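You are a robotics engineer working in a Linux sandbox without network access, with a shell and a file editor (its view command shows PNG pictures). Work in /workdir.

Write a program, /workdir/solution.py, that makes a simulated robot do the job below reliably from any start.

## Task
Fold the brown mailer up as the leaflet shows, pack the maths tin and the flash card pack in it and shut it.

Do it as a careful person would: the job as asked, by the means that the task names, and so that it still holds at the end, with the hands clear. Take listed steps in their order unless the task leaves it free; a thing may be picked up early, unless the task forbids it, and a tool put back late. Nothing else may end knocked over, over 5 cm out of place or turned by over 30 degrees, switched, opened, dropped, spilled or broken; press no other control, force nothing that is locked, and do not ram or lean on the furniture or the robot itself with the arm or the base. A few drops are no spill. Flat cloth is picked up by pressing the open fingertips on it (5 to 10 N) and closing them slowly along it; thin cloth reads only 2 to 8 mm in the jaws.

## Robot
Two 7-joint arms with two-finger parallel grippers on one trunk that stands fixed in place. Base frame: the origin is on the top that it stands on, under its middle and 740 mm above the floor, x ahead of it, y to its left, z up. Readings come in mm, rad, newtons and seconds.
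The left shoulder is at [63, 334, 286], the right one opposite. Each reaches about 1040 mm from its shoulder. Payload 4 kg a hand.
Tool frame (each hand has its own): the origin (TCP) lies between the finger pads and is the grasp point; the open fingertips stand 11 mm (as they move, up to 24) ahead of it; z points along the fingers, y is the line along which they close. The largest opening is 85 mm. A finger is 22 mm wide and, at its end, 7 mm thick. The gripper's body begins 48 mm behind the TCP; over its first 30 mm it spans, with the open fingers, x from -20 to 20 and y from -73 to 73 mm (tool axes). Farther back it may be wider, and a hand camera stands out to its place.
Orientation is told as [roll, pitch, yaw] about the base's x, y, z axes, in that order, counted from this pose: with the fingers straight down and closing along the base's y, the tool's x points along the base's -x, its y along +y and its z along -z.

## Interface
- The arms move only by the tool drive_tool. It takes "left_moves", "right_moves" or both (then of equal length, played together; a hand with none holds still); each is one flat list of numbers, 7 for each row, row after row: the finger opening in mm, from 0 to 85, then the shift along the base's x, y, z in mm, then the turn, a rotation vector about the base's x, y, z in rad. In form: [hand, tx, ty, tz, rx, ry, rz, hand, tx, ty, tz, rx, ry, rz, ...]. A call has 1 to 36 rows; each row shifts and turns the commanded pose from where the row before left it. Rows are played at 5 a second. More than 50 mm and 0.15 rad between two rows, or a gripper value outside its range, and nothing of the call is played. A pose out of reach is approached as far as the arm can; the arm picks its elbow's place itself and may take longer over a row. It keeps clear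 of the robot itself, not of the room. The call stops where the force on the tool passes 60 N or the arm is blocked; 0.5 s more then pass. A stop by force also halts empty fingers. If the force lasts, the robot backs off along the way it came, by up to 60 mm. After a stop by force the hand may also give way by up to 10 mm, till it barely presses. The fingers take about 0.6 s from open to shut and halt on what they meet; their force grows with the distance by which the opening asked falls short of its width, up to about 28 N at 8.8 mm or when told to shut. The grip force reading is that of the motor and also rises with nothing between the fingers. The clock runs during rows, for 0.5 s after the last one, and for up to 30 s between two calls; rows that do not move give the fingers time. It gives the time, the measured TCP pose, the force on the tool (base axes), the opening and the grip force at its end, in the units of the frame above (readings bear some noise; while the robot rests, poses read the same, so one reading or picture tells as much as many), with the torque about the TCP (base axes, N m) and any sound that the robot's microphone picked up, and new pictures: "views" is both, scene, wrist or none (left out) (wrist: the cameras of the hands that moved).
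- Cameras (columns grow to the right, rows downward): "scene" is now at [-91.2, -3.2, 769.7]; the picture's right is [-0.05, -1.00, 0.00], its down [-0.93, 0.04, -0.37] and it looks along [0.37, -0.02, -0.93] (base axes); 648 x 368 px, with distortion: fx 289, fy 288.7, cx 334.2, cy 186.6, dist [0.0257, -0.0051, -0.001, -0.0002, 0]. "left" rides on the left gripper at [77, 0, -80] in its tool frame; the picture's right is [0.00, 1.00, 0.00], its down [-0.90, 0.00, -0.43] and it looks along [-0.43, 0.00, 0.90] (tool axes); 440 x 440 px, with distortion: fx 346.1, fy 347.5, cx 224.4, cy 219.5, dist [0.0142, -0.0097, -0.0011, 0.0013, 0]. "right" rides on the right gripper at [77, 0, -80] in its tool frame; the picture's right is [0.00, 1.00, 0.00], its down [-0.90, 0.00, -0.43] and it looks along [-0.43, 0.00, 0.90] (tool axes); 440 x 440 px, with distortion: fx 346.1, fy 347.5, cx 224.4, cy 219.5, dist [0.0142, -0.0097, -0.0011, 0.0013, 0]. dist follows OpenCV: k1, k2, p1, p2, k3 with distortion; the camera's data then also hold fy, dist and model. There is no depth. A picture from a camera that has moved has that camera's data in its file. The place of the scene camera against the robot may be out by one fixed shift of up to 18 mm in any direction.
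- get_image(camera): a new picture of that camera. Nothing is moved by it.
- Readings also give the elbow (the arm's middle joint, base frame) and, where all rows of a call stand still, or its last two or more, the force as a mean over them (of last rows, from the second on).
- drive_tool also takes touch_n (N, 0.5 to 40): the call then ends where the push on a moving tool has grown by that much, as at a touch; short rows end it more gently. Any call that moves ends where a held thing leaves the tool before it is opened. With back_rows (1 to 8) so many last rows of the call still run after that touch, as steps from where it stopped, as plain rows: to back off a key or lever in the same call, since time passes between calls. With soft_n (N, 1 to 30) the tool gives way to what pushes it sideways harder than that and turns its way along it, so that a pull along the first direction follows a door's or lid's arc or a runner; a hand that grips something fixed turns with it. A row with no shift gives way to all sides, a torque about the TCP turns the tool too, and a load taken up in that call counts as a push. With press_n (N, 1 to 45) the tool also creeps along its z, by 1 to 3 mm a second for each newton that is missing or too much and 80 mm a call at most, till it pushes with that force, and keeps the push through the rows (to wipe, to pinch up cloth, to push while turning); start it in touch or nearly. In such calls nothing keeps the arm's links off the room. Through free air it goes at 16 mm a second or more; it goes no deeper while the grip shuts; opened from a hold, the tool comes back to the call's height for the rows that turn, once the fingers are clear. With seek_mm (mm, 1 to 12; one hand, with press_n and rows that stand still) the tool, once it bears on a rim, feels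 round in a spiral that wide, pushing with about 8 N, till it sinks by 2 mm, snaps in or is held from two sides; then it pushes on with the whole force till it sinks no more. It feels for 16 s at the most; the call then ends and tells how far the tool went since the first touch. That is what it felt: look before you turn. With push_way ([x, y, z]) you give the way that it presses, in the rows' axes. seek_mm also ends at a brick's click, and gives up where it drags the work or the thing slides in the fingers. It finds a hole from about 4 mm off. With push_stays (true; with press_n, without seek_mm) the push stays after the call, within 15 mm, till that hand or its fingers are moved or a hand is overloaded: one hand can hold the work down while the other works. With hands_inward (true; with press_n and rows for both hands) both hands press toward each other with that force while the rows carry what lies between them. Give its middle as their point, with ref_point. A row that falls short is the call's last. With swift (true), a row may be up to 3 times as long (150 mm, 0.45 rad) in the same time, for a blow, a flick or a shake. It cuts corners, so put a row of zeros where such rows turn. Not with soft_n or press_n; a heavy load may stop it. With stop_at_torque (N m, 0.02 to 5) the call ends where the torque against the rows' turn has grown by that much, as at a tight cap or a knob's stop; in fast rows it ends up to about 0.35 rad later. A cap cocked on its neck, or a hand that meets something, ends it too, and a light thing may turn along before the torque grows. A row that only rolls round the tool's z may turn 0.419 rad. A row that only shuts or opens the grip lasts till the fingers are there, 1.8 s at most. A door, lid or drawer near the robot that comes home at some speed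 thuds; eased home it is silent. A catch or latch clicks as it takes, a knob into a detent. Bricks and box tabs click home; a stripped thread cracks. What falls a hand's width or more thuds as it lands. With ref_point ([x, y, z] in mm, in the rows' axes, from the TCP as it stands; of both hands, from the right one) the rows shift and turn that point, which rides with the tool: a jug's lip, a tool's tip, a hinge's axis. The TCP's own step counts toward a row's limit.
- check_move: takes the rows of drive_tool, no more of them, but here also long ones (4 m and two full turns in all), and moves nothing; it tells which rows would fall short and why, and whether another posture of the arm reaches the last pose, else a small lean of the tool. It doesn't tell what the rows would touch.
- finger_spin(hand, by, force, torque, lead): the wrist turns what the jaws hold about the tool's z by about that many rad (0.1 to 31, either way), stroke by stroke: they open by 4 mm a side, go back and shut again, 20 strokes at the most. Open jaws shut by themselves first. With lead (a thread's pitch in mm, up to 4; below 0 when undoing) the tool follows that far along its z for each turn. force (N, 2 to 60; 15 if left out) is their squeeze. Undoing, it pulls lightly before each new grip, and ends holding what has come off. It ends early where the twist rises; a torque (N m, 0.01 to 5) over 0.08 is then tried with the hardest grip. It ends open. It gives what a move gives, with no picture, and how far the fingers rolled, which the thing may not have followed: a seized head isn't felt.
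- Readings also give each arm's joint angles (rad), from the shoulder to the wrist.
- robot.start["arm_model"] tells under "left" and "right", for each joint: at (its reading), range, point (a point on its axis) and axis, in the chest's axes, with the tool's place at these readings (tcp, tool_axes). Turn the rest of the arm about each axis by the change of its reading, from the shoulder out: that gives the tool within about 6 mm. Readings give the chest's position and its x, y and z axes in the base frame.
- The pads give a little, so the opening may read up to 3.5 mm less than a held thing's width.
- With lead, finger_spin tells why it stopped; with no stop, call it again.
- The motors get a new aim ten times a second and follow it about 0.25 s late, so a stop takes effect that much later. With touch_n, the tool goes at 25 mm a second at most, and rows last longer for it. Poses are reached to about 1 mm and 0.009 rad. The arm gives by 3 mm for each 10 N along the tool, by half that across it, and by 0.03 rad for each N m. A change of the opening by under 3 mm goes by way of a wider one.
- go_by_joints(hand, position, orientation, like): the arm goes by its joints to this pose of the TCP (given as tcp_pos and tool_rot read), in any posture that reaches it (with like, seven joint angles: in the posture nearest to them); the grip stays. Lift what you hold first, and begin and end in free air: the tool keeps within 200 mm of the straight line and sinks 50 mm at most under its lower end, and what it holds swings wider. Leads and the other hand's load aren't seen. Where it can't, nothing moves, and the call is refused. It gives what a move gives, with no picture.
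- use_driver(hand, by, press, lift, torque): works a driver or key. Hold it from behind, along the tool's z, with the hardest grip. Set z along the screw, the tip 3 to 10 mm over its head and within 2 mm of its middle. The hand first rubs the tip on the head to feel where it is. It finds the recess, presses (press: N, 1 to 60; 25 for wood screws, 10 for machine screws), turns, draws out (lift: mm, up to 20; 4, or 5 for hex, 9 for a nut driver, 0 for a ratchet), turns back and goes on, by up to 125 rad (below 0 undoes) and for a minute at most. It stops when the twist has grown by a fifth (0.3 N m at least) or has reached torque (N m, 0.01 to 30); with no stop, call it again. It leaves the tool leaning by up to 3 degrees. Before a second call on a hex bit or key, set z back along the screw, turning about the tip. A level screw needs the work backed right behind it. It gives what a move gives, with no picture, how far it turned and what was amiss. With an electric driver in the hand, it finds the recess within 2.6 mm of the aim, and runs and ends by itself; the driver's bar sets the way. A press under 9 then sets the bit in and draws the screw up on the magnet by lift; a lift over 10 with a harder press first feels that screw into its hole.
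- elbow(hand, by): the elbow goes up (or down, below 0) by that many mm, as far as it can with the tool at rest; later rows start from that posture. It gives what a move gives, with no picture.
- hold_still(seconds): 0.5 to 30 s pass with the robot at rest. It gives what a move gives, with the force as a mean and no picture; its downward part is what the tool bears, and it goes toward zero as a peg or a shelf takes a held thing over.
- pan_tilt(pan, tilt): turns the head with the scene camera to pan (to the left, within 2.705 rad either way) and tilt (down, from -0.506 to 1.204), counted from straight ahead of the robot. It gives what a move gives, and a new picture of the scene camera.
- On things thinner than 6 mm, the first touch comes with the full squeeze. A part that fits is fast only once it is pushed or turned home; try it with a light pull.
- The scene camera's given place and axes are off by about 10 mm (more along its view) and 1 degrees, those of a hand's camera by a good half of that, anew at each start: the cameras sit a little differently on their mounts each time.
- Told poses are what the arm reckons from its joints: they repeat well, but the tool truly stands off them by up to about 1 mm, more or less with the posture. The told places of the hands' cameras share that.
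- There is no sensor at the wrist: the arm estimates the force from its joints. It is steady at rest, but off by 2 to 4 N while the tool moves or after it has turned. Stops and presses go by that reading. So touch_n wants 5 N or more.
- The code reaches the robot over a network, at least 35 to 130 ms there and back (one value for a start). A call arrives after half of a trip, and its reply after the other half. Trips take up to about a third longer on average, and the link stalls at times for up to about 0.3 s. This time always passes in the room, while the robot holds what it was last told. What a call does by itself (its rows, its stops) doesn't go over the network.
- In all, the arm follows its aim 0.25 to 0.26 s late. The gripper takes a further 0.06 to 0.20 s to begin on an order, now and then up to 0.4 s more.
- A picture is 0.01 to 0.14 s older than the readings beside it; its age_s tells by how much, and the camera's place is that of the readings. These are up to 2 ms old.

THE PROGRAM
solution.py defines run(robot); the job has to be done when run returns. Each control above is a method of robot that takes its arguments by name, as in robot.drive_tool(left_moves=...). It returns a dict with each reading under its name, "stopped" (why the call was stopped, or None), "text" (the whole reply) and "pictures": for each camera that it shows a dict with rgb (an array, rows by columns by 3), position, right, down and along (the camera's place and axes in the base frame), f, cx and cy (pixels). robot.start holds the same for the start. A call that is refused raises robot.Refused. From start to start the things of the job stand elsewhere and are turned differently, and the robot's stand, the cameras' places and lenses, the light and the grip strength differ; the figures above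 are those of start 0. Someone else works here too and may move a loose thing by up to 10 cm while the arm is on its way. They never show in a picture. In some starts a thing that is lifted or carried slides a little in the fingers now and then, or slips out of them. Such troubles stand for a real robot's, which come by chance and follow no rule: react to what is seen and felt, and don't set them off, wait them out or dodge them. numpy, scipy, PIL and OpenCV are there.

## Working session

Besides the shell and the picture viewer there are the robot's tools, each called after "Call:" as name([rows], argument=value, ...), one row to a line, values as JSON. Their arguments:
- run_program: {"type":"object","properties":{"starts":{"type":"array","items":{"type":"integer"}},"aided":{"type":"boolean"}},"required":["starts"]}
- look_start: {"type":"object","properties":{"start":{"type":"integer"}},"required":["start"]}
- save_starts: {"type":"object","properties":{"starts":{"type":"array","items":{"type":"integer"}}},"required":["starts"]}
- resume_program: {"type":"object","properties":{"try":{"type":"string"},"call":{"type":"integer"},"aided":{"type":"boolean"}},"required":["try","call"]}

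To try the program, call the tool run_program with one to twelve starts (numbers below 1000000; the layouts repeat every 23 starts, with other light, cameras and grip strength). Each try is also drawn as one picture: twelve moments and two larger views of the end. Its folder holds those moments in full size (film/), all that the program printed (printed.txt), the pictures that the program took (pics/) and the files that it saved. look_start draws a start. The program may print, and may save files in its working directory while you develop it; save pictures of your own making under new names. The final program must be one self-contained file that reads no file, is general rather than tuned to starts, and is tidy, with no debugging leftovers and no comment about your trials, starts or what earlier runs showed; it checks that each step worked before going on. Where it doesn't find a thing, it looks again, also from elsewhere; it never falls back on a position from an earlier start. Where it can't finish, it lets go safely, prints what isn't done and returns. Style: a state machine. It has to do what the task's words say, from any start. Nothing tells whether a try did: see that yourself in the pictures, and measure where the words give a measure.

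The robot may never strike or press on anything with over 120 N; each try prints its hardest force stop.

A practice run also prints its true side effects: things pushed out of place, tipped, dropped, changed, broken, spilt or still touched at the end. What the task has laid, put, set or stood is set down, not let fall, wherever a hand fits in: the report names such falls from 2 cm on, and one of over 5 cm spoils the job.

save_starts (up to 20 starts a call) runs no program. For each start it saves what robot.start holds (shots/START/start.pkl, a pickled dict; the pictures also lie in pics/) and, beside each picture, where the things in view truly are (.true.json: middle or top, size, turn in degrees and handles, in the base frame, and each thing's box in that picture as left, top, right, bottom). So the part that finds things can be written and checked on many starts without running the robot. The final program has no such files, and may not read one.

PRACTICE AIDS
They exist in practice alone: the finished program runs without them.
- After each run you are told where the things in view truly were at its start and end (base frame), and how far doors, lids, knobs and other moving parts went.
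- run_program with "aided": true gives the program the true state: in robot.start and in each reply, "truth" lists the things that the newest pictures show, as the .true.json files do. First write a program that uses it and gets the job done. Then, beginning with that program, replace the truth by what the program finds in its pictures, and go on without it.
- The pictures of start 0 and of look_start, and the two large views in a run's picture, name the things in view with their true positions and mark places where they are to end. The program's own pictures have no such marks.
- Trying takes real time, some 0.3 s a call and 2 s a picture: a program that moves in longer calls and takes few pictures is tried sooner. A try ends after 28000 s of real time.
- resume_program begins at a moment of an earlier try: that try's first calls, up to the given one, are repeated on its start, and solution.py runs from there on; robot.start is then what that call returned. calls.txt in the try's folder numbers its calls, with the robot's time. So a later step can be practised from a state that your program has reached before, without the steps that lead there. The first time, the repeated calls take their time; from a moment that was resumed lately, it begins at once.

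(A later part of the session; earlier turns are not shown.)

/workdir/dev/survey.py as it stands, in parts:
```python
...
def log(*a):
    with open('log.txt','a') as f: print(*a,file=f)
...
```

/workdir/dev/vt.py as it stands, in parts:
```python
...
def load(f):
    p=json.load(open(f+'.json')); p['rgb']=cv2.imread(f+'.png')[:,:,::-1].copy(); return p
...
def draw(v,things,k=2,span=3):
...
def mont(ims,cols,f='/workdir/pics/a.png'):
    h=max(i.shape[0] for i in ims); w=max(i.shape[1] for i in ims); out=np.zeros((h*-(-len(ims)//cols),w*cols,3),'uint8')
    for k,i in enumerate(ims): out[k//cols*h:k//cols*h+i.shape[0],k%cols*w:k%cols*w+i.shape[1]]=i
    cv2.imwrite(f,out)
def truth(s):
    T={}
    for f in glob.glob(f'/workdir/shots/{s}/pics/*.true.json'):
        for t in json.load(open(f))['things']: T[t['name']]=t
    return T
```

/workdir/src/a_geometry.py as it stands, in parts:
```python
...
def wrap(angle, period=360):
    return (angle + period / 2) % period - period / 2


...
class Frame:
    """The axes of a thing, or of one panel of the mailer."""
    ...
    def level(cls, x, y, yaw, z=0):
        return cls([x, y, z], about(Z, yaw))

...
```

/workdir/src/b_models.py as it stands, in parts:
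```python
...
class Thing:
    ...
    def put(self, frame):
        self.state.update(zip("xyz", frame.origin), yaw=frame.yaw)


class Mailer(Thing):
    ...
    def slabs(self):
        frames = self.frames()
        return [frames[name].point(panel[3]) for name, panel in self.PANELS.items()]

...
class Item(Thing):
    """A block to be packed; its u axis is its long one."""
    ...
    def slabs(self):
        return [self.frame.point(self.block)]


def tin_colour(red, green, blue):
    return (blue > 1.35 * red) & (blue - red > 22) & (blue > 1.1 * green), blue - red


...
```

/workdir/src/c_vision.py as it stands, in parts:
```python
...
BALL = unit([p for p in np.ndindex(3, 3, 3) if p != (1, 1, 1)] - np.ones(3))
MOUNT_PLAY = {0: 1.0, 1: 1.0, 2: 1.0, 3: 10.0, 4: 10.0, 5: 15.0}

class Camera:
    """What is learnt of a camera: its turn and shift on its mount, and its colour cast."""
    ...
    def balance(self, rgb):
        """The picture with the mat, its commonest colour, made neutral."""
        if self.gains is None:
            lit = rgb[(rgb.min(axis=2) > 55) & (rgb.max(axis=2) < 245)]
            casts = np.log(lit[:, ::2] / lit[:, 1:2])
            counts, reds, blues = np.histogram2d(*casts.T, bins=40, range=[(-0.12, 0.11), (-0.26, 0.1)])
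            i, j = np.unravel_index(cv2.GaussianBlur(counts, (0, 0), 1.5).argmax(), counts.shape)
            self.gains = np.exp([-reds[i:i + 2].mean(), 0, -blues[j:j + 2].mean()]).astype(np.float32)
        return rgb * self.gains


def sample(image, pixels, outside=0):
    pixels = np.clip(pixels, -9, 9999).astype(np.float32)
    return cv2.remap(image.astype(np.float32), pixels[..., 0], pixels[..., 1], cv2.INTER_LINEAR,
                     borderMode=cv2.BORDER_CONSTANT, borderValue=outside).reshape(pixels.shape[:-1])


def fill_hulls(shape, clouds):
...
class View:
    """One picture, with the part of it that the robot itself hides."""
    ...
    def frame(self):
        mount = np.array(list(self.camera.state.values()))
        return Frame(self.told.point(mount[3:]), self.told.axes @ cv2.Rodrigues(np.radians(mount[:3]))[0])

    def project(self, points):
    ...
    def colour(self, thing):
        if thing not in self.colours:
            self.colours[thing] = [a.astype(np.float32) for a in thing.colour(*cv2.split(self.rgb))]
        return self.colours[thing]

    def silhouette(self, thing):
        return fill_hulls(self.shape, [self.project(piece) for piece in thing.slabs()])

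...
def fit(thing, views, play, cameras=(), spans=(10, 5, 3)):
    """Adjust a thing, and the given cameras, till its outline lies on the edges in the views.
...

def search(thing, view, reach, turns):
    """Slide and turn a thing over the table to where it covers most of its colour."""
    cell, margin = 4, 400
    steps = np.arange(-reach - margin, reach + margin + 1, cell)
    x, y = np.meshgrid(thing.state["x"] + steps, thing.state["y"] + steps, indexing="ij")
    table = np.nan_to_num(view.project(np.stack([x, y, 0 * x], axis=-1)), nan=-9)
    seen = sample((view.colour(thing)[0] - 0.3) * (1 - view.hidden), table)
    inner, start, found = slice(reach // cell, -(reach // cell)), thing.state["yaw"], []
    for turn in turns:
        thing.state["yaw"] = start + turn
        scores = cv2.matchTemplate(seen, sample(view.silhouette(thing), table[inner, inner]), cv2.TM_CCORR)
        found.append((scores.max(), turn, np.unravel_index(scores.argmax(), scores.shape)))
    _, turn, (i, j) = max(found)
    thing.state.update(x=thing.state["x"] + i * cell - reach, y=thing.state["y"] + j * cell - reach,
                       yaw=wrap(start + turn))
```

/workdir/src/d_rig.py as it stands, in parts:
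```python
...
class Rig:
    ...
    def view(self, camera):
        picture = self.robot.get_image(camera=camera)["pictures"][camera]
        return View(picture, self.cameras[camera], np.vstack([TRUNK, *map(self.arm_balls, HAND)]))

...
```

Call:
run_program(starts=[0,4,9,10,14,17,18,21], aided=true)

```text
start 0: the program ran to its end; ended at 52 s after 23 calls; force stops 0; side effects: none; picture: runs/040_start0/film.png
truly, at the start (base frame, mm): brown mailer middle [183.0, -128.0, 2.0], turned 122.0 degrees; maths tin middle [247.0, -449.0, 9.0], turned -152.0 degrees; brown mailer inside top [179.0, -130.0, 3.0], turned 122.0 degrees; flash card pack middle [71.0, 168.0, 9.0], turned 109.0 degrees; brown mailer left front ear middle [336.0, -191.0, 2.0], turned to -0.0 degrees (shut 90.0, open 0.0); brown mailer front wall middle [266.0, -76.0, 2.0], turned to 0.0 degrees (shut 90.0, open 0.0); brown mailer left inner wall middle [293.0, -305.0, 2.0], turned to 0.0 degrees (shut 90.0, open 0.0)
truly, at the end (base frame, mm): brown mailer middle [183.0, -128.0, 2.0], turned 122.0 degrees; maths tin middle [247.0, -449.0, 9.0], turned -152.0 degrees; brown mailer inside top [179.0, -130.0, 3.0], turned 122.0 degrees; flash card pack middle [71.0, 168.0, 9.0], turned 109.0 degrees
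truly, parts that move: brown mailer left front ear turns from 90 (shut) to 0 (open) degrees: -0 at the start, -0 to -0 on the way, -0 at the end; brown mailer front wall turns from 90 (shut) to 0 (open) degrees: 0 at the start, 0 to 0 on the way, 0 at the end; brown mailer left inner wall turns from 90 (shut) to 0 (open) degrees: 0 at the start, 0 to 0 on the way, 0 at the end; brown mailer right front ear turns from 90 (shut) to 0 (open) degrees: -0 at the start, -0 to -0 on the way, -0 at the end; brown mailer right outer wall turns from 90 (shut) to 0 (open) degrees: 0 at the start, 0 to 0 on the way, 0 at the end; brown mailer right wall top turns from 90 (shut) to 0 (open) degrees: 0 at the start, 0 to 0 on the way, 0 at the end; brown mailer right inner wall turns from 90 (shut) to 0 (open) degrees: 0 at the start, 0 to 0 on the way, 0 at the end; brown mailer right back ear turns from 90 (shut) to 0 (open) degrees: 0 at the start, 0 to 0 on the way, 0 at the end

start 4: the program ran to its end; ended at 53 s after 23 calls; force stops 0; side effects: none; picture: runs/040_start4/film.png
truly, at the start (base frame, mm): brown mailer middle [196.0, -13.0, 2.0], turned 78.0 degrees; maths tin middle [194.0, -336.0, 9.0], turned -101.0 degrees; brown mailer inside top [192.0, -12.0, 3.0], turned 78.0 degrees; flash card pack middle [193.0, 400.0, 9.0], turned -164.0 degrees; brown mailer left front ear middle [263.0, -165.0, 2.0], turned to -0.0 degrees (shut 90.0, open 0.0); brown mailer right front ear middle [319.0, 99.0, 2.0], turned to -0.0 degrees (shut 90.0, open 0.0); brown mailer right inner wall middle [240.0, 192.0, 2.0], turned to 0.0 degrees (shut 90.0, open 0.0); brown mailer front wall middle [292.0, -33.0, 2.0], turned to 0.0 degrees (shut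 90.0, open 0.0); brown mailer right wall top middle [232.0, 158.0, 2.0], turned to 0.0 degrees (shut 90.0, open 0.0); brown mailer right outer wall middle [225.0, 124.0, 2.0], turned to 0.0 degrees (shut 90.0, open 0.0)
truly, at the end (base frame, mm): brown mailer middle [196.0, -13.0, 2.0], turned 78.0 degrees; maths tin middle [194.0, -336.0, 9.0], turned -101.0 degrees; brown mailer inside top [192.0, -12.0, 3.0], turned 78.0 degrees; flash card pack middle [193.0, 400.0, 9.0], turned -164.0 degrees
truly, parts that move: brown mailer left front ear turns from 90 (shut) to 0 (open) degrees: -0 at the start, -0 to -0 on the way, -0 at the end; brown mailer right front ear turns from 90 (shut) to 0 (open) degrees: -0 at the start, -0 to -0 on the way, -0 at the end; brown mailer right inner wall turns from 90 (shut) to 0 (open) degrees: 0 at the start, 0 to 0 on the way, 0 at the end; brown mailer front wall turns from 90 (shut) to 0 (open) degrees: 0 at the start, 0 to 0 on the way, 0 at the end; brown mailer right wall top turns from 90 (shut) to 0 (open) degrees: 0 at the start, 0 to 0 on the way, 0 at the end; brown mailer right outer wall turns from 90 (shut) to 0 (open) degrees: 0 at the start, 0 to 0 on the way, 0 at the end; brown mailer right back ear turns from 90 (shut) to 0 (open) degrees: 0 at the start, 0 to 0 on the way, 0 at the end; brown mailer back wall turns from 90 (shut) to 0 (open) degrees: 0 at the start, 0 to 0 on the way, 0 at the end

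start 9: the program ran to its end; ended at 48 s after 23 calls; force stops 0; side effects: none; picture: runs/040_start9/film.png
truly, at the start (base frame, mm): brown mailer middle [167.0, -82.0, 2.0], turned 101.0 degrees; maths tin middle [177.0, -522.0, 9.0], turned 64.0 degrees; brown mailer inside top [163.0, -82.0, 3.0], turned 101.0 degrees; flash card pack middle [74.0, 208.0, 9.0], turned -142.0 degrees; brown mailer front wall middle [263.0, -63.0, 2.0], turned to 0.0 degrees (shut 90.0, open 0.0); brown mailer left front ear middle [288.0, -195.0, 2.0], turned to -0.0 degrees (shut 90.0, open 0.0)
truly, at the end (base frame, mm): brown mailer middle [167.0, -82.0, 2.0], turned 101.0 degrees; maths tin middle [177.0, -522.0, 9.0], turned 64.0 degrees; brown mailer inside top [163.0, -82.0, 3.0], turned 101.0 degrees; flash card pack middle [74.0, 208.0, 9.0], turned -142.0 degrees
truly, parts that move: brown mailer front wall turns from 90 (shut) to 0 (open) degrees: 0 at the start, 0 to 0 on the way, 0 at the end; brown mailer left front ear turns from 90 (shut) to 0 (open) degrees: -0 at the start, -0 to -0 on the way, -0 at the end; brown mailer right outer wall turns from 90 (shut) to 0 (open) degrees: 0 at the start, 0 to 0 on the way, 0 at the end; brown mailer right front ear turns from 90 (shut) to 0 (open) degrees: -0 at the start, -0 to -0 on the way, -0 at the end; brown mailer back wall turns from 90 (shut) to 0 (open) degrees: -0 at the start, -0 to -0 on the way, -0 at the end; brown mailer right wall top turns from 90 (shut) to 0 (open) degrees: 0 at the start, 0 to 0 on the way, 0 at the end; brown mailer right back ear turns from 90 (shut) to 0 (open) degrees: 0 at the start, 0 to 0 on the way, 0 at the end; brown mailer right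 inner wall turns from 90 (shut) to 0 (open) degrees: 0 at the start, 0 to 0 on the way, 0 at the end

start 10: the program ran to its end; ended at 48 s after 23 calls; force stops 0; side effects: none; picture: runs/040_start10/film.png
truly, at the start (base frame, mm): brown mailer middle [147.0, 118.0, 2.0], turned 81.0 degrees; maths tin middle [7.0, -119.0, 9.0], turned 150.0 degrees; brown mailer inside top [143.0, 119.0, 3.0], turned 81.0 degrees; flash card pack middle [218.0, 460.0, 9.0], turned -151.0 degrees; brown mailer left front ear middle [221.0, -31.0, 2.0], turned to -0.0 degrees (shut 90.0, open 0.0); brown mailer front wall middle [244.0, 102.0, 2.0], turned to 0.0 degrees (shut 90.0, open 0.0); brown mailer left outer wall middle [125.0, -20.0, 2.0], turned to 0.0 degrees (shut 90.0, open 0.0); brown mailer right front ear middle [265.0, 235.0, 2.0], turned to -0.0 degrees (shut 90.0, open 0.0); brown mailer left wall top middle [119.0, -55.0, 2.0], turned to 0.0 degrees (shut 90.0, open 0.0); brown mailer left inner wall middle [113.0, -89.0, 2.0], turned to 0.0 degrees (shut 90.0, open 0.0); brown mailer right outer wall middle [170.0, 256.0, 2.0], turned to 0.0 degrees (shut 90.0, open 0.0); brown mailer right wall top middle [176.0, 290.0, 2.0], turned to 0.0 degrees (shut 90.0, open 0.0); brown mailer back wall middle [51.0, 134.0, 2.0], turned to -0.0 degrees (shut 90.0, open 0.0)
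truly, at the end (base frame, mm): brown mailer middle [147.0, 118.0, 2.0], turned 81.0 degrees; maths tin middle [7.0, -119.0, 9.0], turned 150.0 degrees; brown mailer inside top [143.0, 119.0, 3.0], turned 81.0 degrees; flash card pack middle [218.0, 460.0, 9.0], turned -151.0 degrees
truly, parts that move: brown mailer left front ear turns from 90 (shut) to 0 (open) degrees: -0 at the start, -0 to -0 on the way, -0 at the end; brown mailer front wall turns from 90 (shut) to 0 (open) degrees: 0 at the start, 0 to 0 on the way, 0 at the end; brown mailer left outer wall turns from 90 (shut) to 0 (open) degrees: 0 at the start, 0 to 0 on the way, 0 at the end; brown mailer right front ear turns from 90 (shut) to 0 (open) degrees: -0 at the start, -0 to -0 on the way, -0 at the end; brown mailer left wall top turns from 90 (shut) to 0 (open) degrees: 0 at the start, 0 to 0 on the way, 0 at the end; brown mailer left inner wall turns from 90 (shut) to 0 (open) degrees: 0 at the start, 0 to 0 on the way, 0 at the end; brown mailer right outer wall turns from 90 (shut) to 0 (open) degrees: 0 at the start, 0 to 0 on the way, 0 at the end; brown mailer right wall top turns from 90 (shut) to 0 (open) degrees: 0 at the start, 0 to 0 on the way, 0 at the end

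start 14: the program ran to its end; ended at 48 s after 23 calls; force stops 0; side effects: none; picture: runs/040_start14/film.png
truly, at the start (base frame, mm): brown mailer middle [205.0, 183.0, 2.0], turned 80.0 degrees; maths tin middle [174.0, -182.0, 9.0], turned -56.0 degrees; brown mailer inside top [201.0, 183.0, 3.0], turned 80.0 degrees; flash card pack middle [229.0, 561.0, 9.0], turned 25.0 degrees; brown mailer left front ear middle [277.0, 33.0, 2.0], turned to -0.0 degrees (shut 90.0, open 0.0); brown mailer front wall middle [302.0, 166.0, 2.0], turned to 0.0 degrees (shut 90.0, open 0.0); brown mailer left outer wall middle [181.0, 45.0, 2.0], turned to 0.0 degrees (shut 90.0, open 0.0); brown mailer left wall top middle [175.0, 11.0, 2.0], turned to 0.0 degrees (shut 90.0, open 0.0); brown mailer left inner wall middle [169.0, -23.0, 2.0], turned to 0.0 degrees (shut 90.0, open 0.0); brown mailer right front ear middle [324.0, 299.0, 2.0], turned to -0.0 degrees (shut 90.0, open 0.0); brown mailer left back ear middle [87.0, 67.0, 2.0], turned to 0.0 degrees (shut 90.0, open 0.0); brown mailer back wall middle [109.0, 200.0, 2.0], turned to -0.0 degrees (shut 90.0, open 0.0); brown mailer right outer wall middle [229.0, 321.0, 2.0], turned to 0.0 degrees (shut 90.0, open 0.0); brown mailer right wall top middle [235.0, 355.0, 2.0], turned to 0.0 degrees (shut 90.0, open 0.0)
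truly, at the end (base frame, mm): brown mailer middle [205.0, 183.0, 2.0], turned 80.0 degrees; maths tin middle [174.0, -182.0, 9.0], turned -56.0 degrees; brown mailer inside top [201.0, 183.0, 3.0], turned 80.0 degrees; flash card pack middle [229.0, 561.0, 9.0], turned 25.0 degrees; brown mailer right inner wall middle [241.0, 389.0, 2.0], turned to 0.0 degrees (shut 90.0, open 0.0); brown mailer right wall top middle [235.0, 355.0, 2.0], turned to 0.0 degrees (shut 90.0, open 0.0)
truly, parts that move: brown mailer left front ear turns from 90 (shut) to 0 (open) degrees: -0 at the start, -0 to -0 on the way, -0 at the end; brown mailer front wall turns from 90 (shut) to 0 (open) degrees: 0 at the start, 0 to 0 on the way, 0 at the end; brown mailer left outer wall turns from 90 (shut) to 0 (open) degrees: 0 at the start, 0 to 0 on the way, 0 at the end; brown mailer left wall top turns from 90 (shut) to 0 (open) degrees: 0 at the start, 0 to 0 on the way, 0 at the end; brown mailer left inner wall turns from 90 (shut) to 0 (open) degrees: 0 at the start, 0 to 0 on the way, 0 at the end; brown mailer right front ear turns from 90 (shut) to 0 (open) degrees: -0 at the start, -0 to -0 on the way, -0 at the end; brown mailer left back ear turns from 90 (shut) to 0 (open) degrees: 0 at the start, 0 to 0 on the way, 0 at the end; brown mailer back wall turns from 90 (shut) to 0 (open) degrees: -0 at the start, -0 to -0 on the way, -0 at the end

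start 17: the program ran to its end; ended at 49 s after 23 calls; force stops 0; side effects: none; picture: runs/040_start17/film.png
truly, at the start (base frame, mm): brown mailer middle [199.0, 106.0, 2.0], turned 112.0 degrees; maths tin middle [172.0, -207.0, 9.0], turned -49.0 degrees; brown mailer inside top [195.0, 105.0, 3.0], turned 112.0 degrees; flash card pack middle [20.0, 466.0, 9.0], turned 25.0 degrees; brown mailer left front ear middle [338.0, 17.0, 2.0], turned to -0.0 degrees (shut 90.0, open 0.0); brown mailer front wall middle [290.0, 142.0, 2.0], turned to 0.0 degrees (shut 90.0, open 0.0); brown mailer left outer wall middle [250.0, -24.0, 2.0], turned to 0.0 degrees (shut 90.0, open 0.0); brown mailer left wall top middle [263.0, -56.0, 2.0], turned to 0.0 degrees (shut 90.0, open 0.0); brown mailer left inner wall middle [276.0, -88.0, 2.0], turned to 0.0 degrees (shut 90.0, open 0.0); brown mailer left back ear middle [159.0, -55.0, 2.0], turned to 0.0 degrees (shut 90.0, open 0.0); brown mailer right front ear middle [239.0, 267.0, 2.0], turned to -0.0 degrees (shut 90.0, open 0.0); brown mailer back wall middle [108.0, 70.0, 2.0], turned to -0.0 degrees (shut 90.0, open 0.0); brown mailer right outer wall middle [147.0, 237.0, 2.0], turned to 0.0 degrees (shut 90.0, open 0.0); brown mailer right wall top middle [134.0, 269.0, 2.0], turned to 0.0 degrees (shut 90.0, open 0.0); brown mailer left lid wing middle [61.0, -78.0, 2.0], turned to 0.0 degrees (shut 90.0, open 0.0); brown mailer right back ear middle [59.0, 196.0, 2.0], turned to 0.0 degrees (shut 90.0, open 0.0)
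truly, at the end (base frame, mm): brown mailer middle [199.0, 106.0, 2.0], turned 112.0 degrees; maths tin middle [172.0, -207.0, 9.0], turned -49.0 degrees; brown mailer inside top [195.0, 105.0, 3.0], turned 112.0 degrees; flash card pack middle [20.0, 466.0, 9.0], turned 25.0 degrees
truly, parts that move: brown mailer left front ear turns from 90 (shut) to 0 (open) degrees: -0 at the start, -0 to -0 on the way, -0 at the end; brown mailer front wall turns from 90 (shut) to 0 (open) degrees: 0 at the start, 0 to 0 on the way, 0 at the end; brown mailer left outer wall turns from 90 (shut) to 0 (open) degrees: 0 at the start, 0 to 0 on the way, 0 at the end; brown mailer left wall top turns from 90 (shut) to 0 (open) degrees: 0 at the start, 0 to 0 on the way, 0 at the end; brown mailer left inner wall turns from 90 (shut) to 0 (open) degrees: 0 at the start, 0 to 0 on the way, 0 at the end; brown mailer left back ear turns from 90 (shut) to 0 (open) degrees: 0 at the start, 0 to 0 on the way, 0 at the end; brown mailer right front ear turns from 90 (shut) to 0 (open) degrees: -0 at the start, -0 to -0 on the way, -0 at the end; brown mailer back wall turns from 90 (shut) to 0 (open) degrees: -0 at the start, -0 to -0 on the way, -0 at the end

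start 18: the program ran to its end; ended at 46 s after 23 calls; force stops 0; side effects: none; picture: runs/040_start18/film.png
truly, at the start (base frame, mm): brown mailer middle [162.0, 145.0, 2.0], turned 101.0 degrees; maths tin middle [93.0, -162.0, 9.0], turned 15.0 degrees; brown mailer inside top [159.0, 144.0, 3.0], turned 101.0 degrees; flash card pack middle [203.0, 611.0, 9.0], turned -95.0 degrees; brown mailer left front ear middle [282.0, 30.0, 2.0], turned to -0.0 degrees (shut 90.0, open 0.0); brown mailer front wall middle [259.0, 163.0, 2.0], turned to 0.0 degrees (shut 90.0, open 0.0); brown mailer left outer wall middle [188.0, 7.0, 2.0], turned to 0.0 degrees (shut 90.0, open 0.0); brown mailer left wall top middle [195.0, -27.0, 2.0], turned to 0.0 degrees (shut 90.0, open 0.0); brown mailer left inner wall middle [201.0, -61.0, 2.0], turned to 0.0 degrees (shut 90.0, open 0.0); brown mailer left back ear middle [92.0, -5.0, 2.0], turned to 0.0 degrees (shut 90.0, open 0.0); brown mailer right front ear middle [233.0, 295.0, 2.0], turned to -0.0 degrees (shut 90.0, open 0.0); leaflet middle [-151.0, 559.0, 133.0], turned 101.0 degrees; brown mailer back wall middle [66.0, 127.0, 2.0], turned to -0.0 degrees (shut 90.0, open 0.0); brown mailer right outer wall middle [137.0, 283.0, 2.0], turned to 0.0 degrees (shut 90.0, open 0.0); brown mailer right inner wall middle [124.0, 351.0, 2.0], turned to 0.0 degrees (shut 90.0, open 0.0); brown mailer right wall top middle [130.0, 317.0, 2.0], turned to 0.0 degrees (shut 90.0, open 0.0)
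truly, at the end (base frame, mm): brown mailer middle [162.0, 145.0, 2.0], turned 101.0 degrees; maths tin middle [93.0, -162.0, 9.0], turned 15.0 degrees; brown mailer inside top [159.0, 144.0, 3.0], turned 101.0 degrees; flash card pack middle [203.0, 611.0, 9.0], turned -95.0 degrees
truly, parts that move: brown mailer left front ear turns from 90 (shut) to 0 (open) degrees: -0 at the start, -0 to -0 on the way, -0 at the end; brown mailer front wall turns from 90 (shut) to 0 (open) degrees: 0 at the start, 0 to 0 on the way, 0 at the end; brown mailer left outer wall turns from 90 (shut) to 0 (open) degrees: 0 at the start, 0 to 0 on the way, 0 at the end; brown mailer left wall top turns from 90 (shut) to 0 (open) degrees: 0 at the start, 0 to 0 on the way, 0 at the end; brown mailer left inner wall turns from 90 (shut) to 0 (open) degrees: 0 at the start, 0 to 0 on the way, 0 at the end; brown mailer left back ear turns from 90 (shut) to 0 (open) degrees: 0 at the start, 0 to 0 on the way, 0 at the end; brown mailer right front ear turns from 90 (shut) to 0 (open) degrees: -0 at the start, -0 to -0 on the way, -0 at the end; brown mailer back wall turns from 90 (shut) to 0 (open) degrees: -0 at the start, -0 to -0 on the way, -0 at the end

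start 21: the program ran to its end; ended at 51 s after 23 calls; force stops 0; side effects: none; picture: runs/040_start21/film.png
truly, at the start (base frame, mm): brown mailer middle [236.0, -24.0, 2.0], turned 117.0 degrees; maths tin middle [250.0, -328.0, 9.0], turned 180.0 degrees; brown mailer inside top [232.0, -26.0, 3.0], turned 117.0 degrees; flash card pack middle [307.0, 299.0, 9.0], turned 122.0 degrees; brown mailer left inner wall middle [330.0, -211.0, 2.0], turned to 0.0 degrees (shut 90.0, open 0.0); brown mailer left front ear middle [383.0, -101.0, 2.0], turned to -0.0 degrees (shut 90.0, open 0.0); brown mailer right front ear middle [262.0, 139.0, 2.0], turned to -0.0 degrees (shut 90.0, open 0.0); brown mailer left wall top middle [315.0, -181.0, 2.0], turned to 0.0 degrees (shut 90.0, open 0.0); brown mailer front wall middle [323.0, 20.0, 2.0], turned to 0.0 degrees (shut 90.0, open 0.0); brown mailer left outer wall middle [299.0, -149.0, 2.0], turned to 0.0 degrees (shut 90.0, open 0.0); brown mailer right outer wall middle [173.0, 100.0, 2.0], turned to 0.0 degrees (shut 90.0, open 0.0); brown mailer right wall top middle [157.0, 132.0, 2.0], turned to 0.0 degrees (shut 90.0, open 0.0); brown mailer right inner wall middle [142.0, 162.0, 2.0], turned to 0.0 degrees (shut 90.0, open 0.0); brown mailer left back ear middle [210.0, -188.0, 2.0], turned to 0.0 degrees (shut 90.0, open 0.0)
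truly, at the end (base frame, mm): brown mailer middle [236.0, -24.0, 2.0], turned 117.0 degrees; maths tin middle [250.0, -328.0, 9.0], turned 180.0 degrees; brown mailer inside top [232.0, -26.0, 3.0], turned 117.0 degrees; flash card pack middle [307.0, 299.0, 9.0], turned 122.0 degrees
truly, parts that move: brown mailer left inner wall turns from 90 (shut) to 0 (open) degrees: 0 at the start, 0 to 0 on the way, 0 at the end; brown mailer left front ear turns from 90 (shut) to 0 (open) degrees: -0 at the start, -0 to -0 on the way, -0 at the end; brown mailer right front ear turns from 90 (shut) to 0 (open) degrees: -0 at the start, -0 to -0 on the way, -0 at the end; brown mailer left wall top turns from 90 (shut) to 0 (open) degrees: 0 at the start, 0 to 0 on the way, 0 at the end; brown mailer front wall turns from 90 (shut) to 0 (open) degrees: 0 at the start, 0 to 0 on the way, 0 at the end; brown mailer left outer wall turns from 90 (shut) to 0 (open) degrees: 0 at the start, 0 to 0 on the way, 0 at the end; brown mailer right outer wall turns from 90 (shut) to 0 (open) degrees: 0 at the start, 0 to 0 on the way, 0 at the end; brown mailer right wall top turns from 90 (shut) to 0 (open) degrees: 0 at the start, 0 to 0 on the way, 0 at the end
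```

```bash
cd /workdir/dev; cut -c1-300 ../runs/040_start14/log.txt; cat > t.py <<'E'
from vt import *
ims=[]
for s in (0,4,9,10,14,17,18,21):
    T=truth(s); m=T['brown mailer']; t=time.time()
    C={n:Camera() for n in ('scene','left','right')}; V=[View(p,C[c],b) for c,p,b in pickle.load(open(f'../runs/040_start{s}/views.pkl','rb'))]
    M=Mailer(); M.state['x']=200; v=V[0]
    search(M,v,320,range(-180,180,4)); fit(M,[v],dict(x=10,y=10,yaw=4))
    fit(M,V,dict(x=25,y=25,yaw=4),C.values(),spans=(40,20,10,5,3,3))
    e=np.array([M.state['x']-m['centre'][0],M.state['y']-m['centre'][1],M.state['yaw']-m['yaw']+90])
    print(s,e,[round(float(fit(M,[v],dict(x=.001),spans=(3,))),2) for v in V],*[np.array(list(c.state.values())) for c in C.values()],round(time.time()-t,1))
    I=[Item('maths tin',(150,54,17),tin_colour,8),Item('flash card pack',(90,56,18),pack_colour,19)]
    for it in I:
        t=T[it.name]; out=[]
        for k,v in enumerate(V):
            it.put(Frame.level(*t['centre'][:2],t['yaw']))
            if (v.silhouette(it)>v.hidden).sum()<30: continue
            it.state.update(x=200,y=0); search(it,v,700,range(0,180,10)); q=fit(it,[v],dict(x=5,y=5,yaw=5))
            out.append(f"{k}:{q:.2f} {np.array([it.state['x']-t['centre'][0],it.state['y']-t['centre'][1],wrap(it.state['yaw']-t['yaw'],180)])}")
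        print('   ',*out)
    if s in(10,17,21): ims+=[draw(V[k],[M]+I,1) for k in (1,3,5,6)]
mont(ims,4)
E
python3 t.py
```

```text
7.5 [-0.939, 0.281, -0.087, 1.552, 0.024, 1.311, -0.023] [ 0.2  0.2 -0.2]
13.2 [-0.967, 0.284, -0.124, 1.546, 0.033, 1.314, -0.035] [0.3 0.5 0.1]
19.9 [-0.892, -0.506, -0.738, 2.03, -0.325, 1.499, -1.068] [ 0.30959244  0.12538597 -0.5       ]
22.7 [-0.571, -0.124, -1.011, 1.871, -0.11, 1.342, -0.412] [ 0.7269256   0.04019381 -0.1       ]
25.3 [-0.211, -0.077, -1.021, 1.852, -0.065, 1.332, 0.52] [ 0.40959244 -1.04499835  0.2       ]
35.2 [-1.283, -0.754, -1.646, 1.297, -0.759, 1.719, -1.836] [ 0.70959244 -1.04499835  1.        ]
37.8 [-1.595, -0.78, -2.023, 0.941, -0.696, 1.745, -0.719] [0.1269256  0.04019381 1.        ]
41.2 [-1.639, -0.834, -2.278, 0.686, -0.618, 1.787, 0.319] [-0.49040756  0.52538597 -0.1       ]
{'stopped': None, 'text': 'every row is in reach', 'every row is in reach': '', 'truth': [{'name': 'brown mailer', 'centre': [205.0, 183.0, 2.0], 'size': [216.0, 133.0, 3.0], 'yaw': 80.0, 'tilt': 0, 'foot_top_z': [0.0, 3.0]}, {'name': 'maths tin', 'centre': [174.0, -182.0, 9.0], 'size': [150.0, 54.0
0 [-1.2 -0.5 -0.3] [0.97, 0.0, 0.86, 0.96, 0.93, 0.91, 0.82, 0.92, 0.89] [-0.1  1.3 -0.1 12.  -4.5  5.2] [ 0.1  0.1  0.2 -0.7  2.6  4.3] [ 0.6  0.1 -0.1  0.4  4.4  7.8] 1.2
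    0:0.58 [-23.4 -17.5   1. ] 2:0.68 [ 0.2 -2.4  0.1] 5:0.00 [-747. -251.  -10.] 8:0.67 [ 1.5  0.1 -0.4]
    0:0.00 [-227. -212.   40.] 1:0.00 [-571. -868.  -10.] 2:1.00 [ 1.5 -1.5 -0.3] 3:0.63 [-11.8 -22.6  89.3] 4:1.00 [ 0.8 -0.9 -0.5] 6:1.00 [-0.8  0.5 -0.6] 7:0.63 [-12.2 -22.7  89.7] 8:1.00 [ 22.3 -12.1  88.5]
4 [0.3 0.9 0. ] [0.97, 0.42, 0.88, 0.89, 0.92, 0.58, 0.93, 0.91, 0.9] [-0.3  2.3  0.6 12.8  5.  -5. ] [ 0.3  0.5 -0.6  6.8 -1.2  4.3] [-0.7  0.4  0.7  1.9  1.1 -6.9] 1.3
    0:0.21 [-79.5 -92.2 -51.3] 2:0.97 [-0.1 -1.4  0.5] 5:0.30 [13.4 67.4 -2.5] 8:0.86 [ 0.1 -1.1  0.5]
    0:0.17 [-24.7  -5.2  -0.6] 1:0.00 [ -693. -1100.   -10.] 4:0.73 [0.6 1.2 0.2] 6:0.57 [0.  2.1 0.4]
9 [ 0.2 -1.1  0.1] [0.96, 0.0, 0.94, 0.85, 0.85, 0.76, 0.87, 0.83, 0.9] [  0.9  -1.   -0.7  -1.6 -10.1  17.7] [-0.1  0.1 -0.2  9.3 -1.1  7. ] [0.1 0.1 0.1 0.6 3.5 3.9] 1.2
    2:0.74 [ 1.2 -5.2  3.4] 5:0.00 [-677. -178.  -10.] 8:0.76 [ 3.  -4.6  0.3]
    0:0.96 [ 1.  -0.8  0.2] 1:0.00 [-574. -908.  -10.] 3:0.92 [ 0.9 -0.7  0.1] 4:0.97 [ 2.5  0.7 -0.4] 6:1.00 [ 1.7 -0.1 -0.3] 7:1.00 [ 1.1 -1.2 -0.3]
10 [ 0.3 -0.7 -0.4] [0.95, 0.87, 0.84, 0.9, 0.9, 0.0, 0.88, 0.92, 0.86] [  0.8  -1.    0.6 -14.2  -3.6  34.2] [-0.8  0.1  0.1 -4.5 -2.6  6. ] [-0.1  0.  -0.8  3.8 -5.   2.7] 1.3
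    0:1.00 [1.3 0.2 0.6] 2:0.64 [-2.4 -3.9  0.2] 3:0.71 [-1.4 -1.6  1.1] 4:0.95 [-30.   12.8   1. ] 5:0.00 [-507. -581.  -10.] 6:0.96 [-1.8 -1.7  1.3] 7:0.74 [-1.8 -1.2  0.4] 8:0.68 [-1.5 -2.3  0.4]
    0:0.25 [-36.2 -19.   -1.7] 1:0.00 [ -718. -1160.   -10.] 4:0.56 [ 1.9 -0.6 -4.3] 6:0.59 [ 1.2 -0.6 -6. ]
14 [ 0.3 -0.1  0. ] [0.98, 0.9, 0.94, 0.93, 0.88, 0.0, 0.89, 0.92, 0.93] [-0.  -0.3  0.5 -2.2  0.9 10.8] [ 0.1 -0.3  0.1  4.2 -2.7 -7.9] [ 0.  -0.3 -0.5  1.  -2.2 -1.8] 1.3
    0:0.73 [ 1.6 -0.1  0.6] 2:0.62 [-0.2 -3.4 -0.9] 8:0.61 [ 0.  -0.9 -0.3]
    1:0.00 [ -729. -1261.   -10.] 4:0.56 [ 1.8  1.8 -1.9] 6:0.63 [ 1.   2.2 -0.5]
17 [-0.7  0.1 -0.5] [0.97, 0.88, 0.89, 0.82, 0.88, 0.0, 0.83, 0.83, 0.87] [ 0.1  0.6 -0.1  9.4  0.3  4.8] [-0.2  1.2  0.2  7.1  2.5 13.1] [ 0.5  0.7  0.1 -9.8  4.   4.1] 1.2
    0:0.62 [-15.4  19.5  -0. ] 2:0.58 [-1.  -4.6 -0.6] 3:1.00 [-67.2   3.6  89.8] 7:0.25 [-68.1   3.2  89.8] 8:0.57 [ 1.3 -3.9 -0.7]
    0:0.17 [ 49.7 -24.3  11.4] 1:0.00 [ -520. -1166.   -10.] 4:0.58 [-0.3  1.8 -1.9] 7:0.17 [ -2.6  20.  -79.7]
18 [ 0.3 -0.1 -0.5] [0.96, 0.91, 0.77, 0.81, 0.78, 0.0, 0.93, 0.91, 0.9] [-0.9  0.4  0.2  0.3  7.7 21. ] [ 0.3  0.1 -0.2 -1.6 -1.1 -7.1] [-0.1 -0.2 -0.7  2.5  3.5 -2. ] 1.2
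    0:0.97 [-0.5 -1.5  0.8] 2:0.67 [-1.4 -4.7  0.9] 3:1.00 [ 0.  -3.8  2.9] 5:0.00 [-593. -538.  -10.] 7:1.00 [-2.1 -1.2  0.2] 8:0.61 [-1.9 -1.8  0.4]
    1:0.00 [ -703. -1311.   -10.] 4:0.89 [-0.5 -2.3  0.4] 6:0.89 [ 1.  -1.5 -3. ]
21 [-0.5 -0.5 -0.4] [0.98, 0.0, 0.86, 0.82, 0.79, 0.82, 0.76, 0.82, 0.81] [-1.5 -0.5  0.2  3.3  9.3 -0.4] [  0.5  -0.1  -0.2  -6.3   2.7 -10.8] [-0.4  0.1  0.5  5.4 -5.6  1.7] 1.2
    0:0.00 [-126.  864.  -60.] 2:0.60 [-0.2 -3.5  0.8] 3:0.00 [18. -4.  0.] 5:0.00 [-750. -372.  -10.] 7:0.75 [ 1.8 -0.8 -0.3] 8:0.63 [-0.6 -2.7  0.1]
    0:0.67 [-0.5  2.6 -0.4] 1:0.00 [-807. -999.  -10.] 3:0.42 [ 32.9 -10.7  76.6] 4:0.95 [ 0.6  0.9 -0.9] 6:0.50 [24.9 -6.  86.8]
```

View /workdir/pics/a.png

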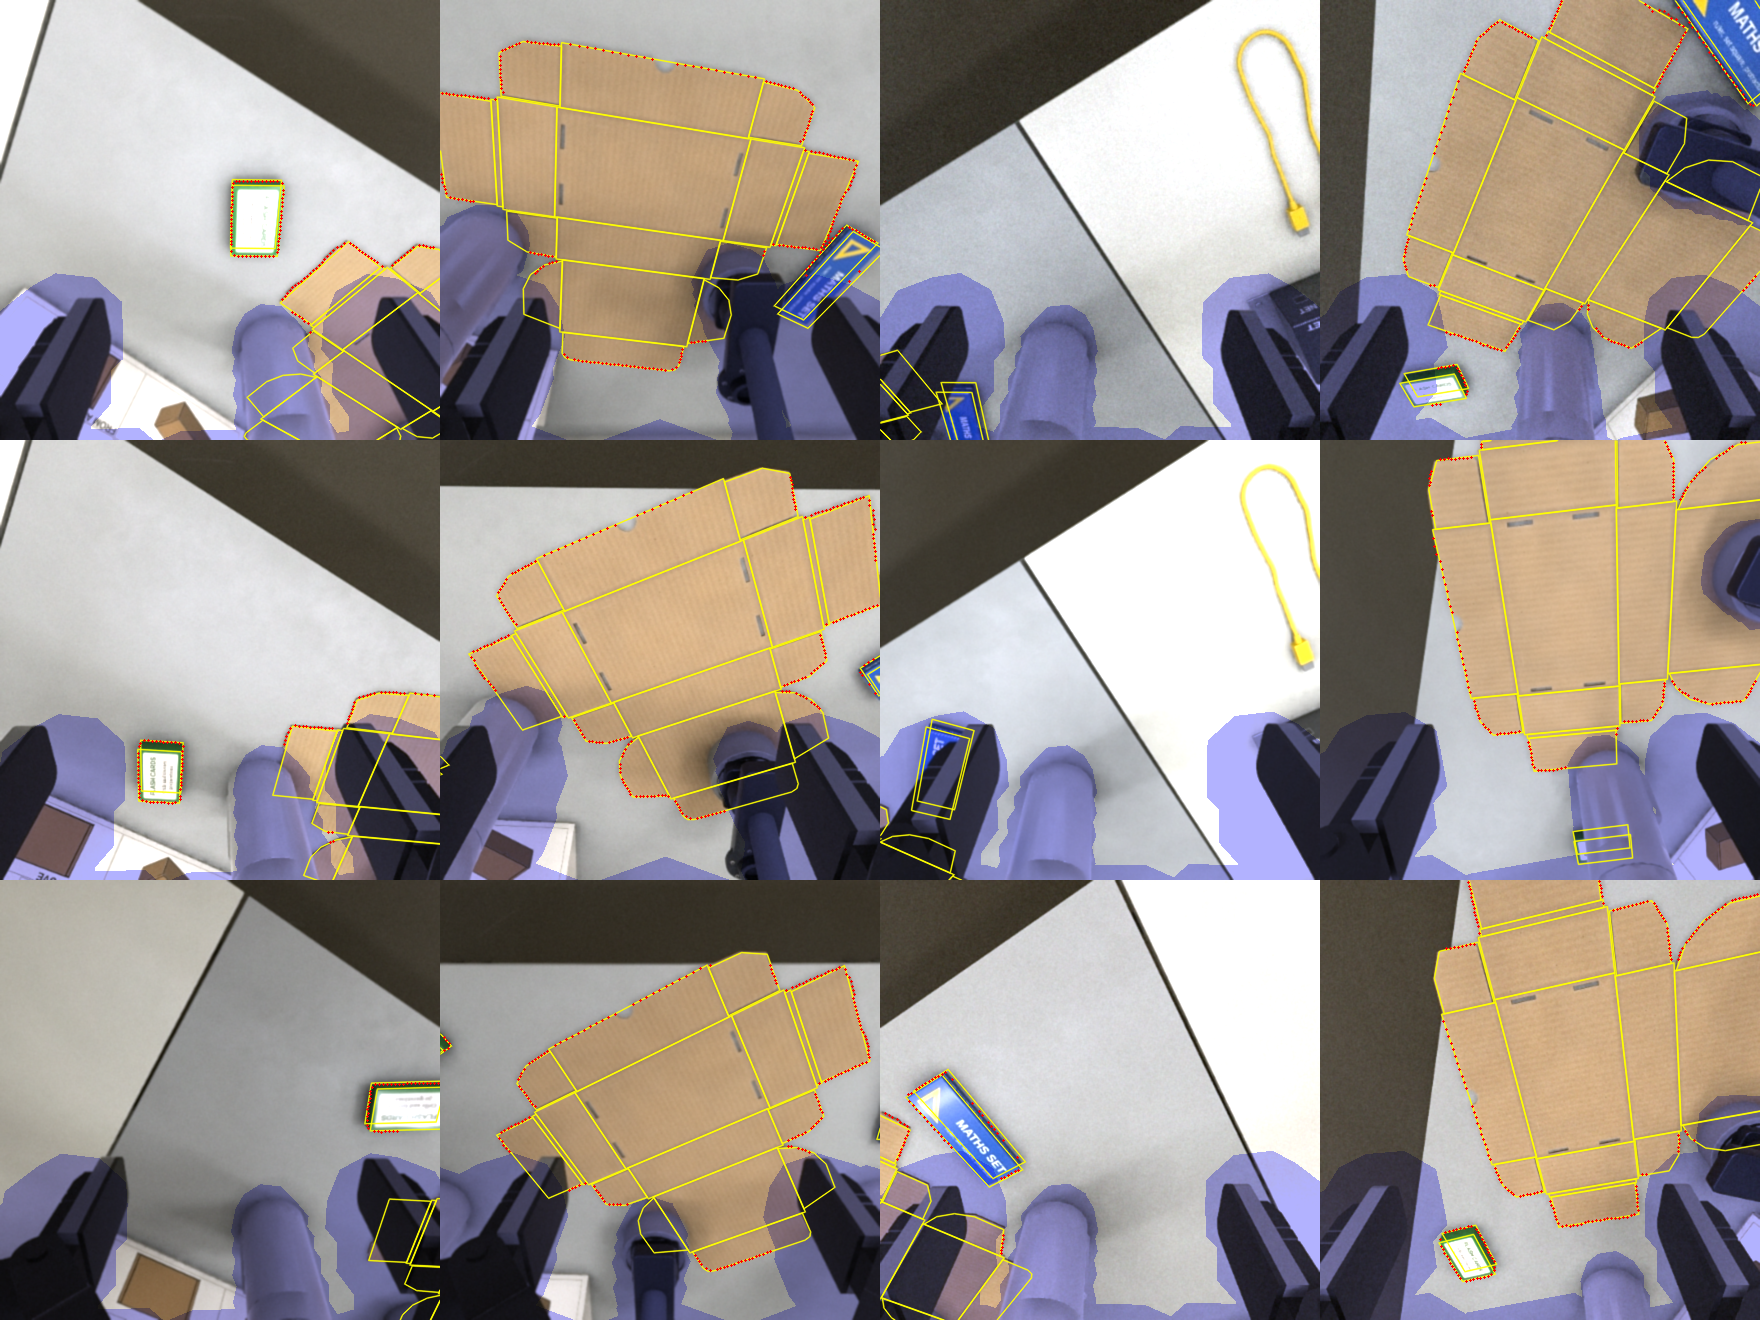

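```bash
cd /workdir/dev; python3 - <<'E'
s=open('../src/c_vision.py').read()
a=s.index('        """The picture with the mat'); b=s.index('def sample')
s=s[:a]+'''        """The picture without the cast, which is judged by the brown card in the first one."""
        if self.gains is None:
            lit = rgb[(rgb[..., 0] > 65) & (rgb[..., 0] < 250)]
            casts = np.log(lit[:, ::2] / lit[:, 1:2]) - CARD_TINT
            counts, reds, blues = np.histogram2d(*casts.T, bins=30, range=[(-0.08, 0.08), (-0.27, 0.05)])
            i, j = np.unravel_index(cv2.GaussianBlur(counts, (0, 0), 1.5).argmax(), counts.shape)
            self.gains = np.exp([-reds[i:i + 2].mean(), 0, -blues[j:j + 2].mean()]).astype(np.float32)
        return rgb * self.gains


'''+s[b:]
s=s.replace("MOUNT_PLAY = {","CARD_TINT = (0.175, -0.26)  # log of red and of blue over green\nMOUNT_PLAY = {")
a=s.index('def search(')
s=s[:a]+'''def search(thing, views, reach, turns):
    """Slide and turn a thing over the table to where it covers most of its colour."""
    cell, centre, yaw = 4, thing.frame.origin * [1, 1, 0], thing.state["yaw"]

    def shadow(view):
        eye = view.frame.origin
        return [((eye + (piece - eye) * eye[2] / (eye[2] - piece[..., 2:])) - centre)[..., :2] / cell
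                for piece in thing.slabs()]

    half = int(max(np.linalg.norm(piece, axis=-1).max() for view in views for piece in shadow(view))) + 8
    steps = cell * np.arange(-half - reach // cell, half + reach // cell + 1)
    table = centre + np.stack([*np.meshgrid(steps, steps), np.zeros((len(steps),) * 2)], axis=-1)
    evidence = [sample((view.colour(thing)[0] - 0.3) * (1 - view.hidden), view.project(table)) for view in views]
    found = []
    for turn in turns:
        thing.state["yaw"] = yaw + turn
        scores = sum(cv2.matchTemplate(seen, np.float32(fill_hulls((2 * half + 1,) * 2,
                                                                   [piece + half for piece in shadow(view)])),
                                       cv2.TM_CCORR) for view, seen in zip(views, evidence))
        found.append((scores.max(), turn, cv2.minMaxLoc(scores)[3]))
    _, turn, place = max(found)
    thing.state.update(zip("xy", centre[:2] + (np.array(place) - reach // cell) * cell), yaw=wrap(yaw + turn))
'''
s=s.replace("pixels = np.clip(pixels, -9, 9999)","pixels = np.clip(np.nan_to_num(pixels, nan=-9), -9, 9999)")
open('../src/c_vision.py','w').write(s)
E
cat > t.py <<'E'
from vt import *
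ims=[]
for s,ks in ((21,(5,2,7,0)),(10,(6,0)),(4,(5,0))):
    T=truth(s); C={n:Camera() for n in ('scene','left','right')}; D=pickle.load(open(f'../runs/040_start{s}/views.pkl','rb'))
    for k in (0,3,7): View(D[k][1],C[D[k][0]],D[k][2])
    for k in ks:
        v=View(D[k][1],C[D[k][0]],D[k][2]); u,w=v.project(T['maths tin']['centre']); im=cv2.getRectSubPix(v.rgb.clip(0,255).astype('uint8'),(130,130),(float(u),float(w)))
        m=tin_colour(*cv2.split(im.astype('f4')))[0]
        big=cv2.resize(np.clip(im[:,:,::-1]*1.3,0,255).astype('uint8'),None,fx=3,fy=3,interpolation=0); cs,_=cv2.findContours(cv2.resize(m.astype('uint8'),None,fx=3,fy=3,interpolation=0),1,1); cv2.drawContours(big,cs,-1,(0,0,255)); ims.append(big)
        if (s,k)==(21,5): print(im[65,85:108:2].tolist())
mont(ims,4)
E
python3 t.py
```

```text
[[48, 57, 77], [77, 82, 89], [93, 94, 95], [102, 103, 104], [111, 113, 113], [121, 123, 124], [125, 127, 127], [130, 131, 132], [133, 135, 136], [138, 139, 141], [139, 142, 143], [139, 142, 143]]
```

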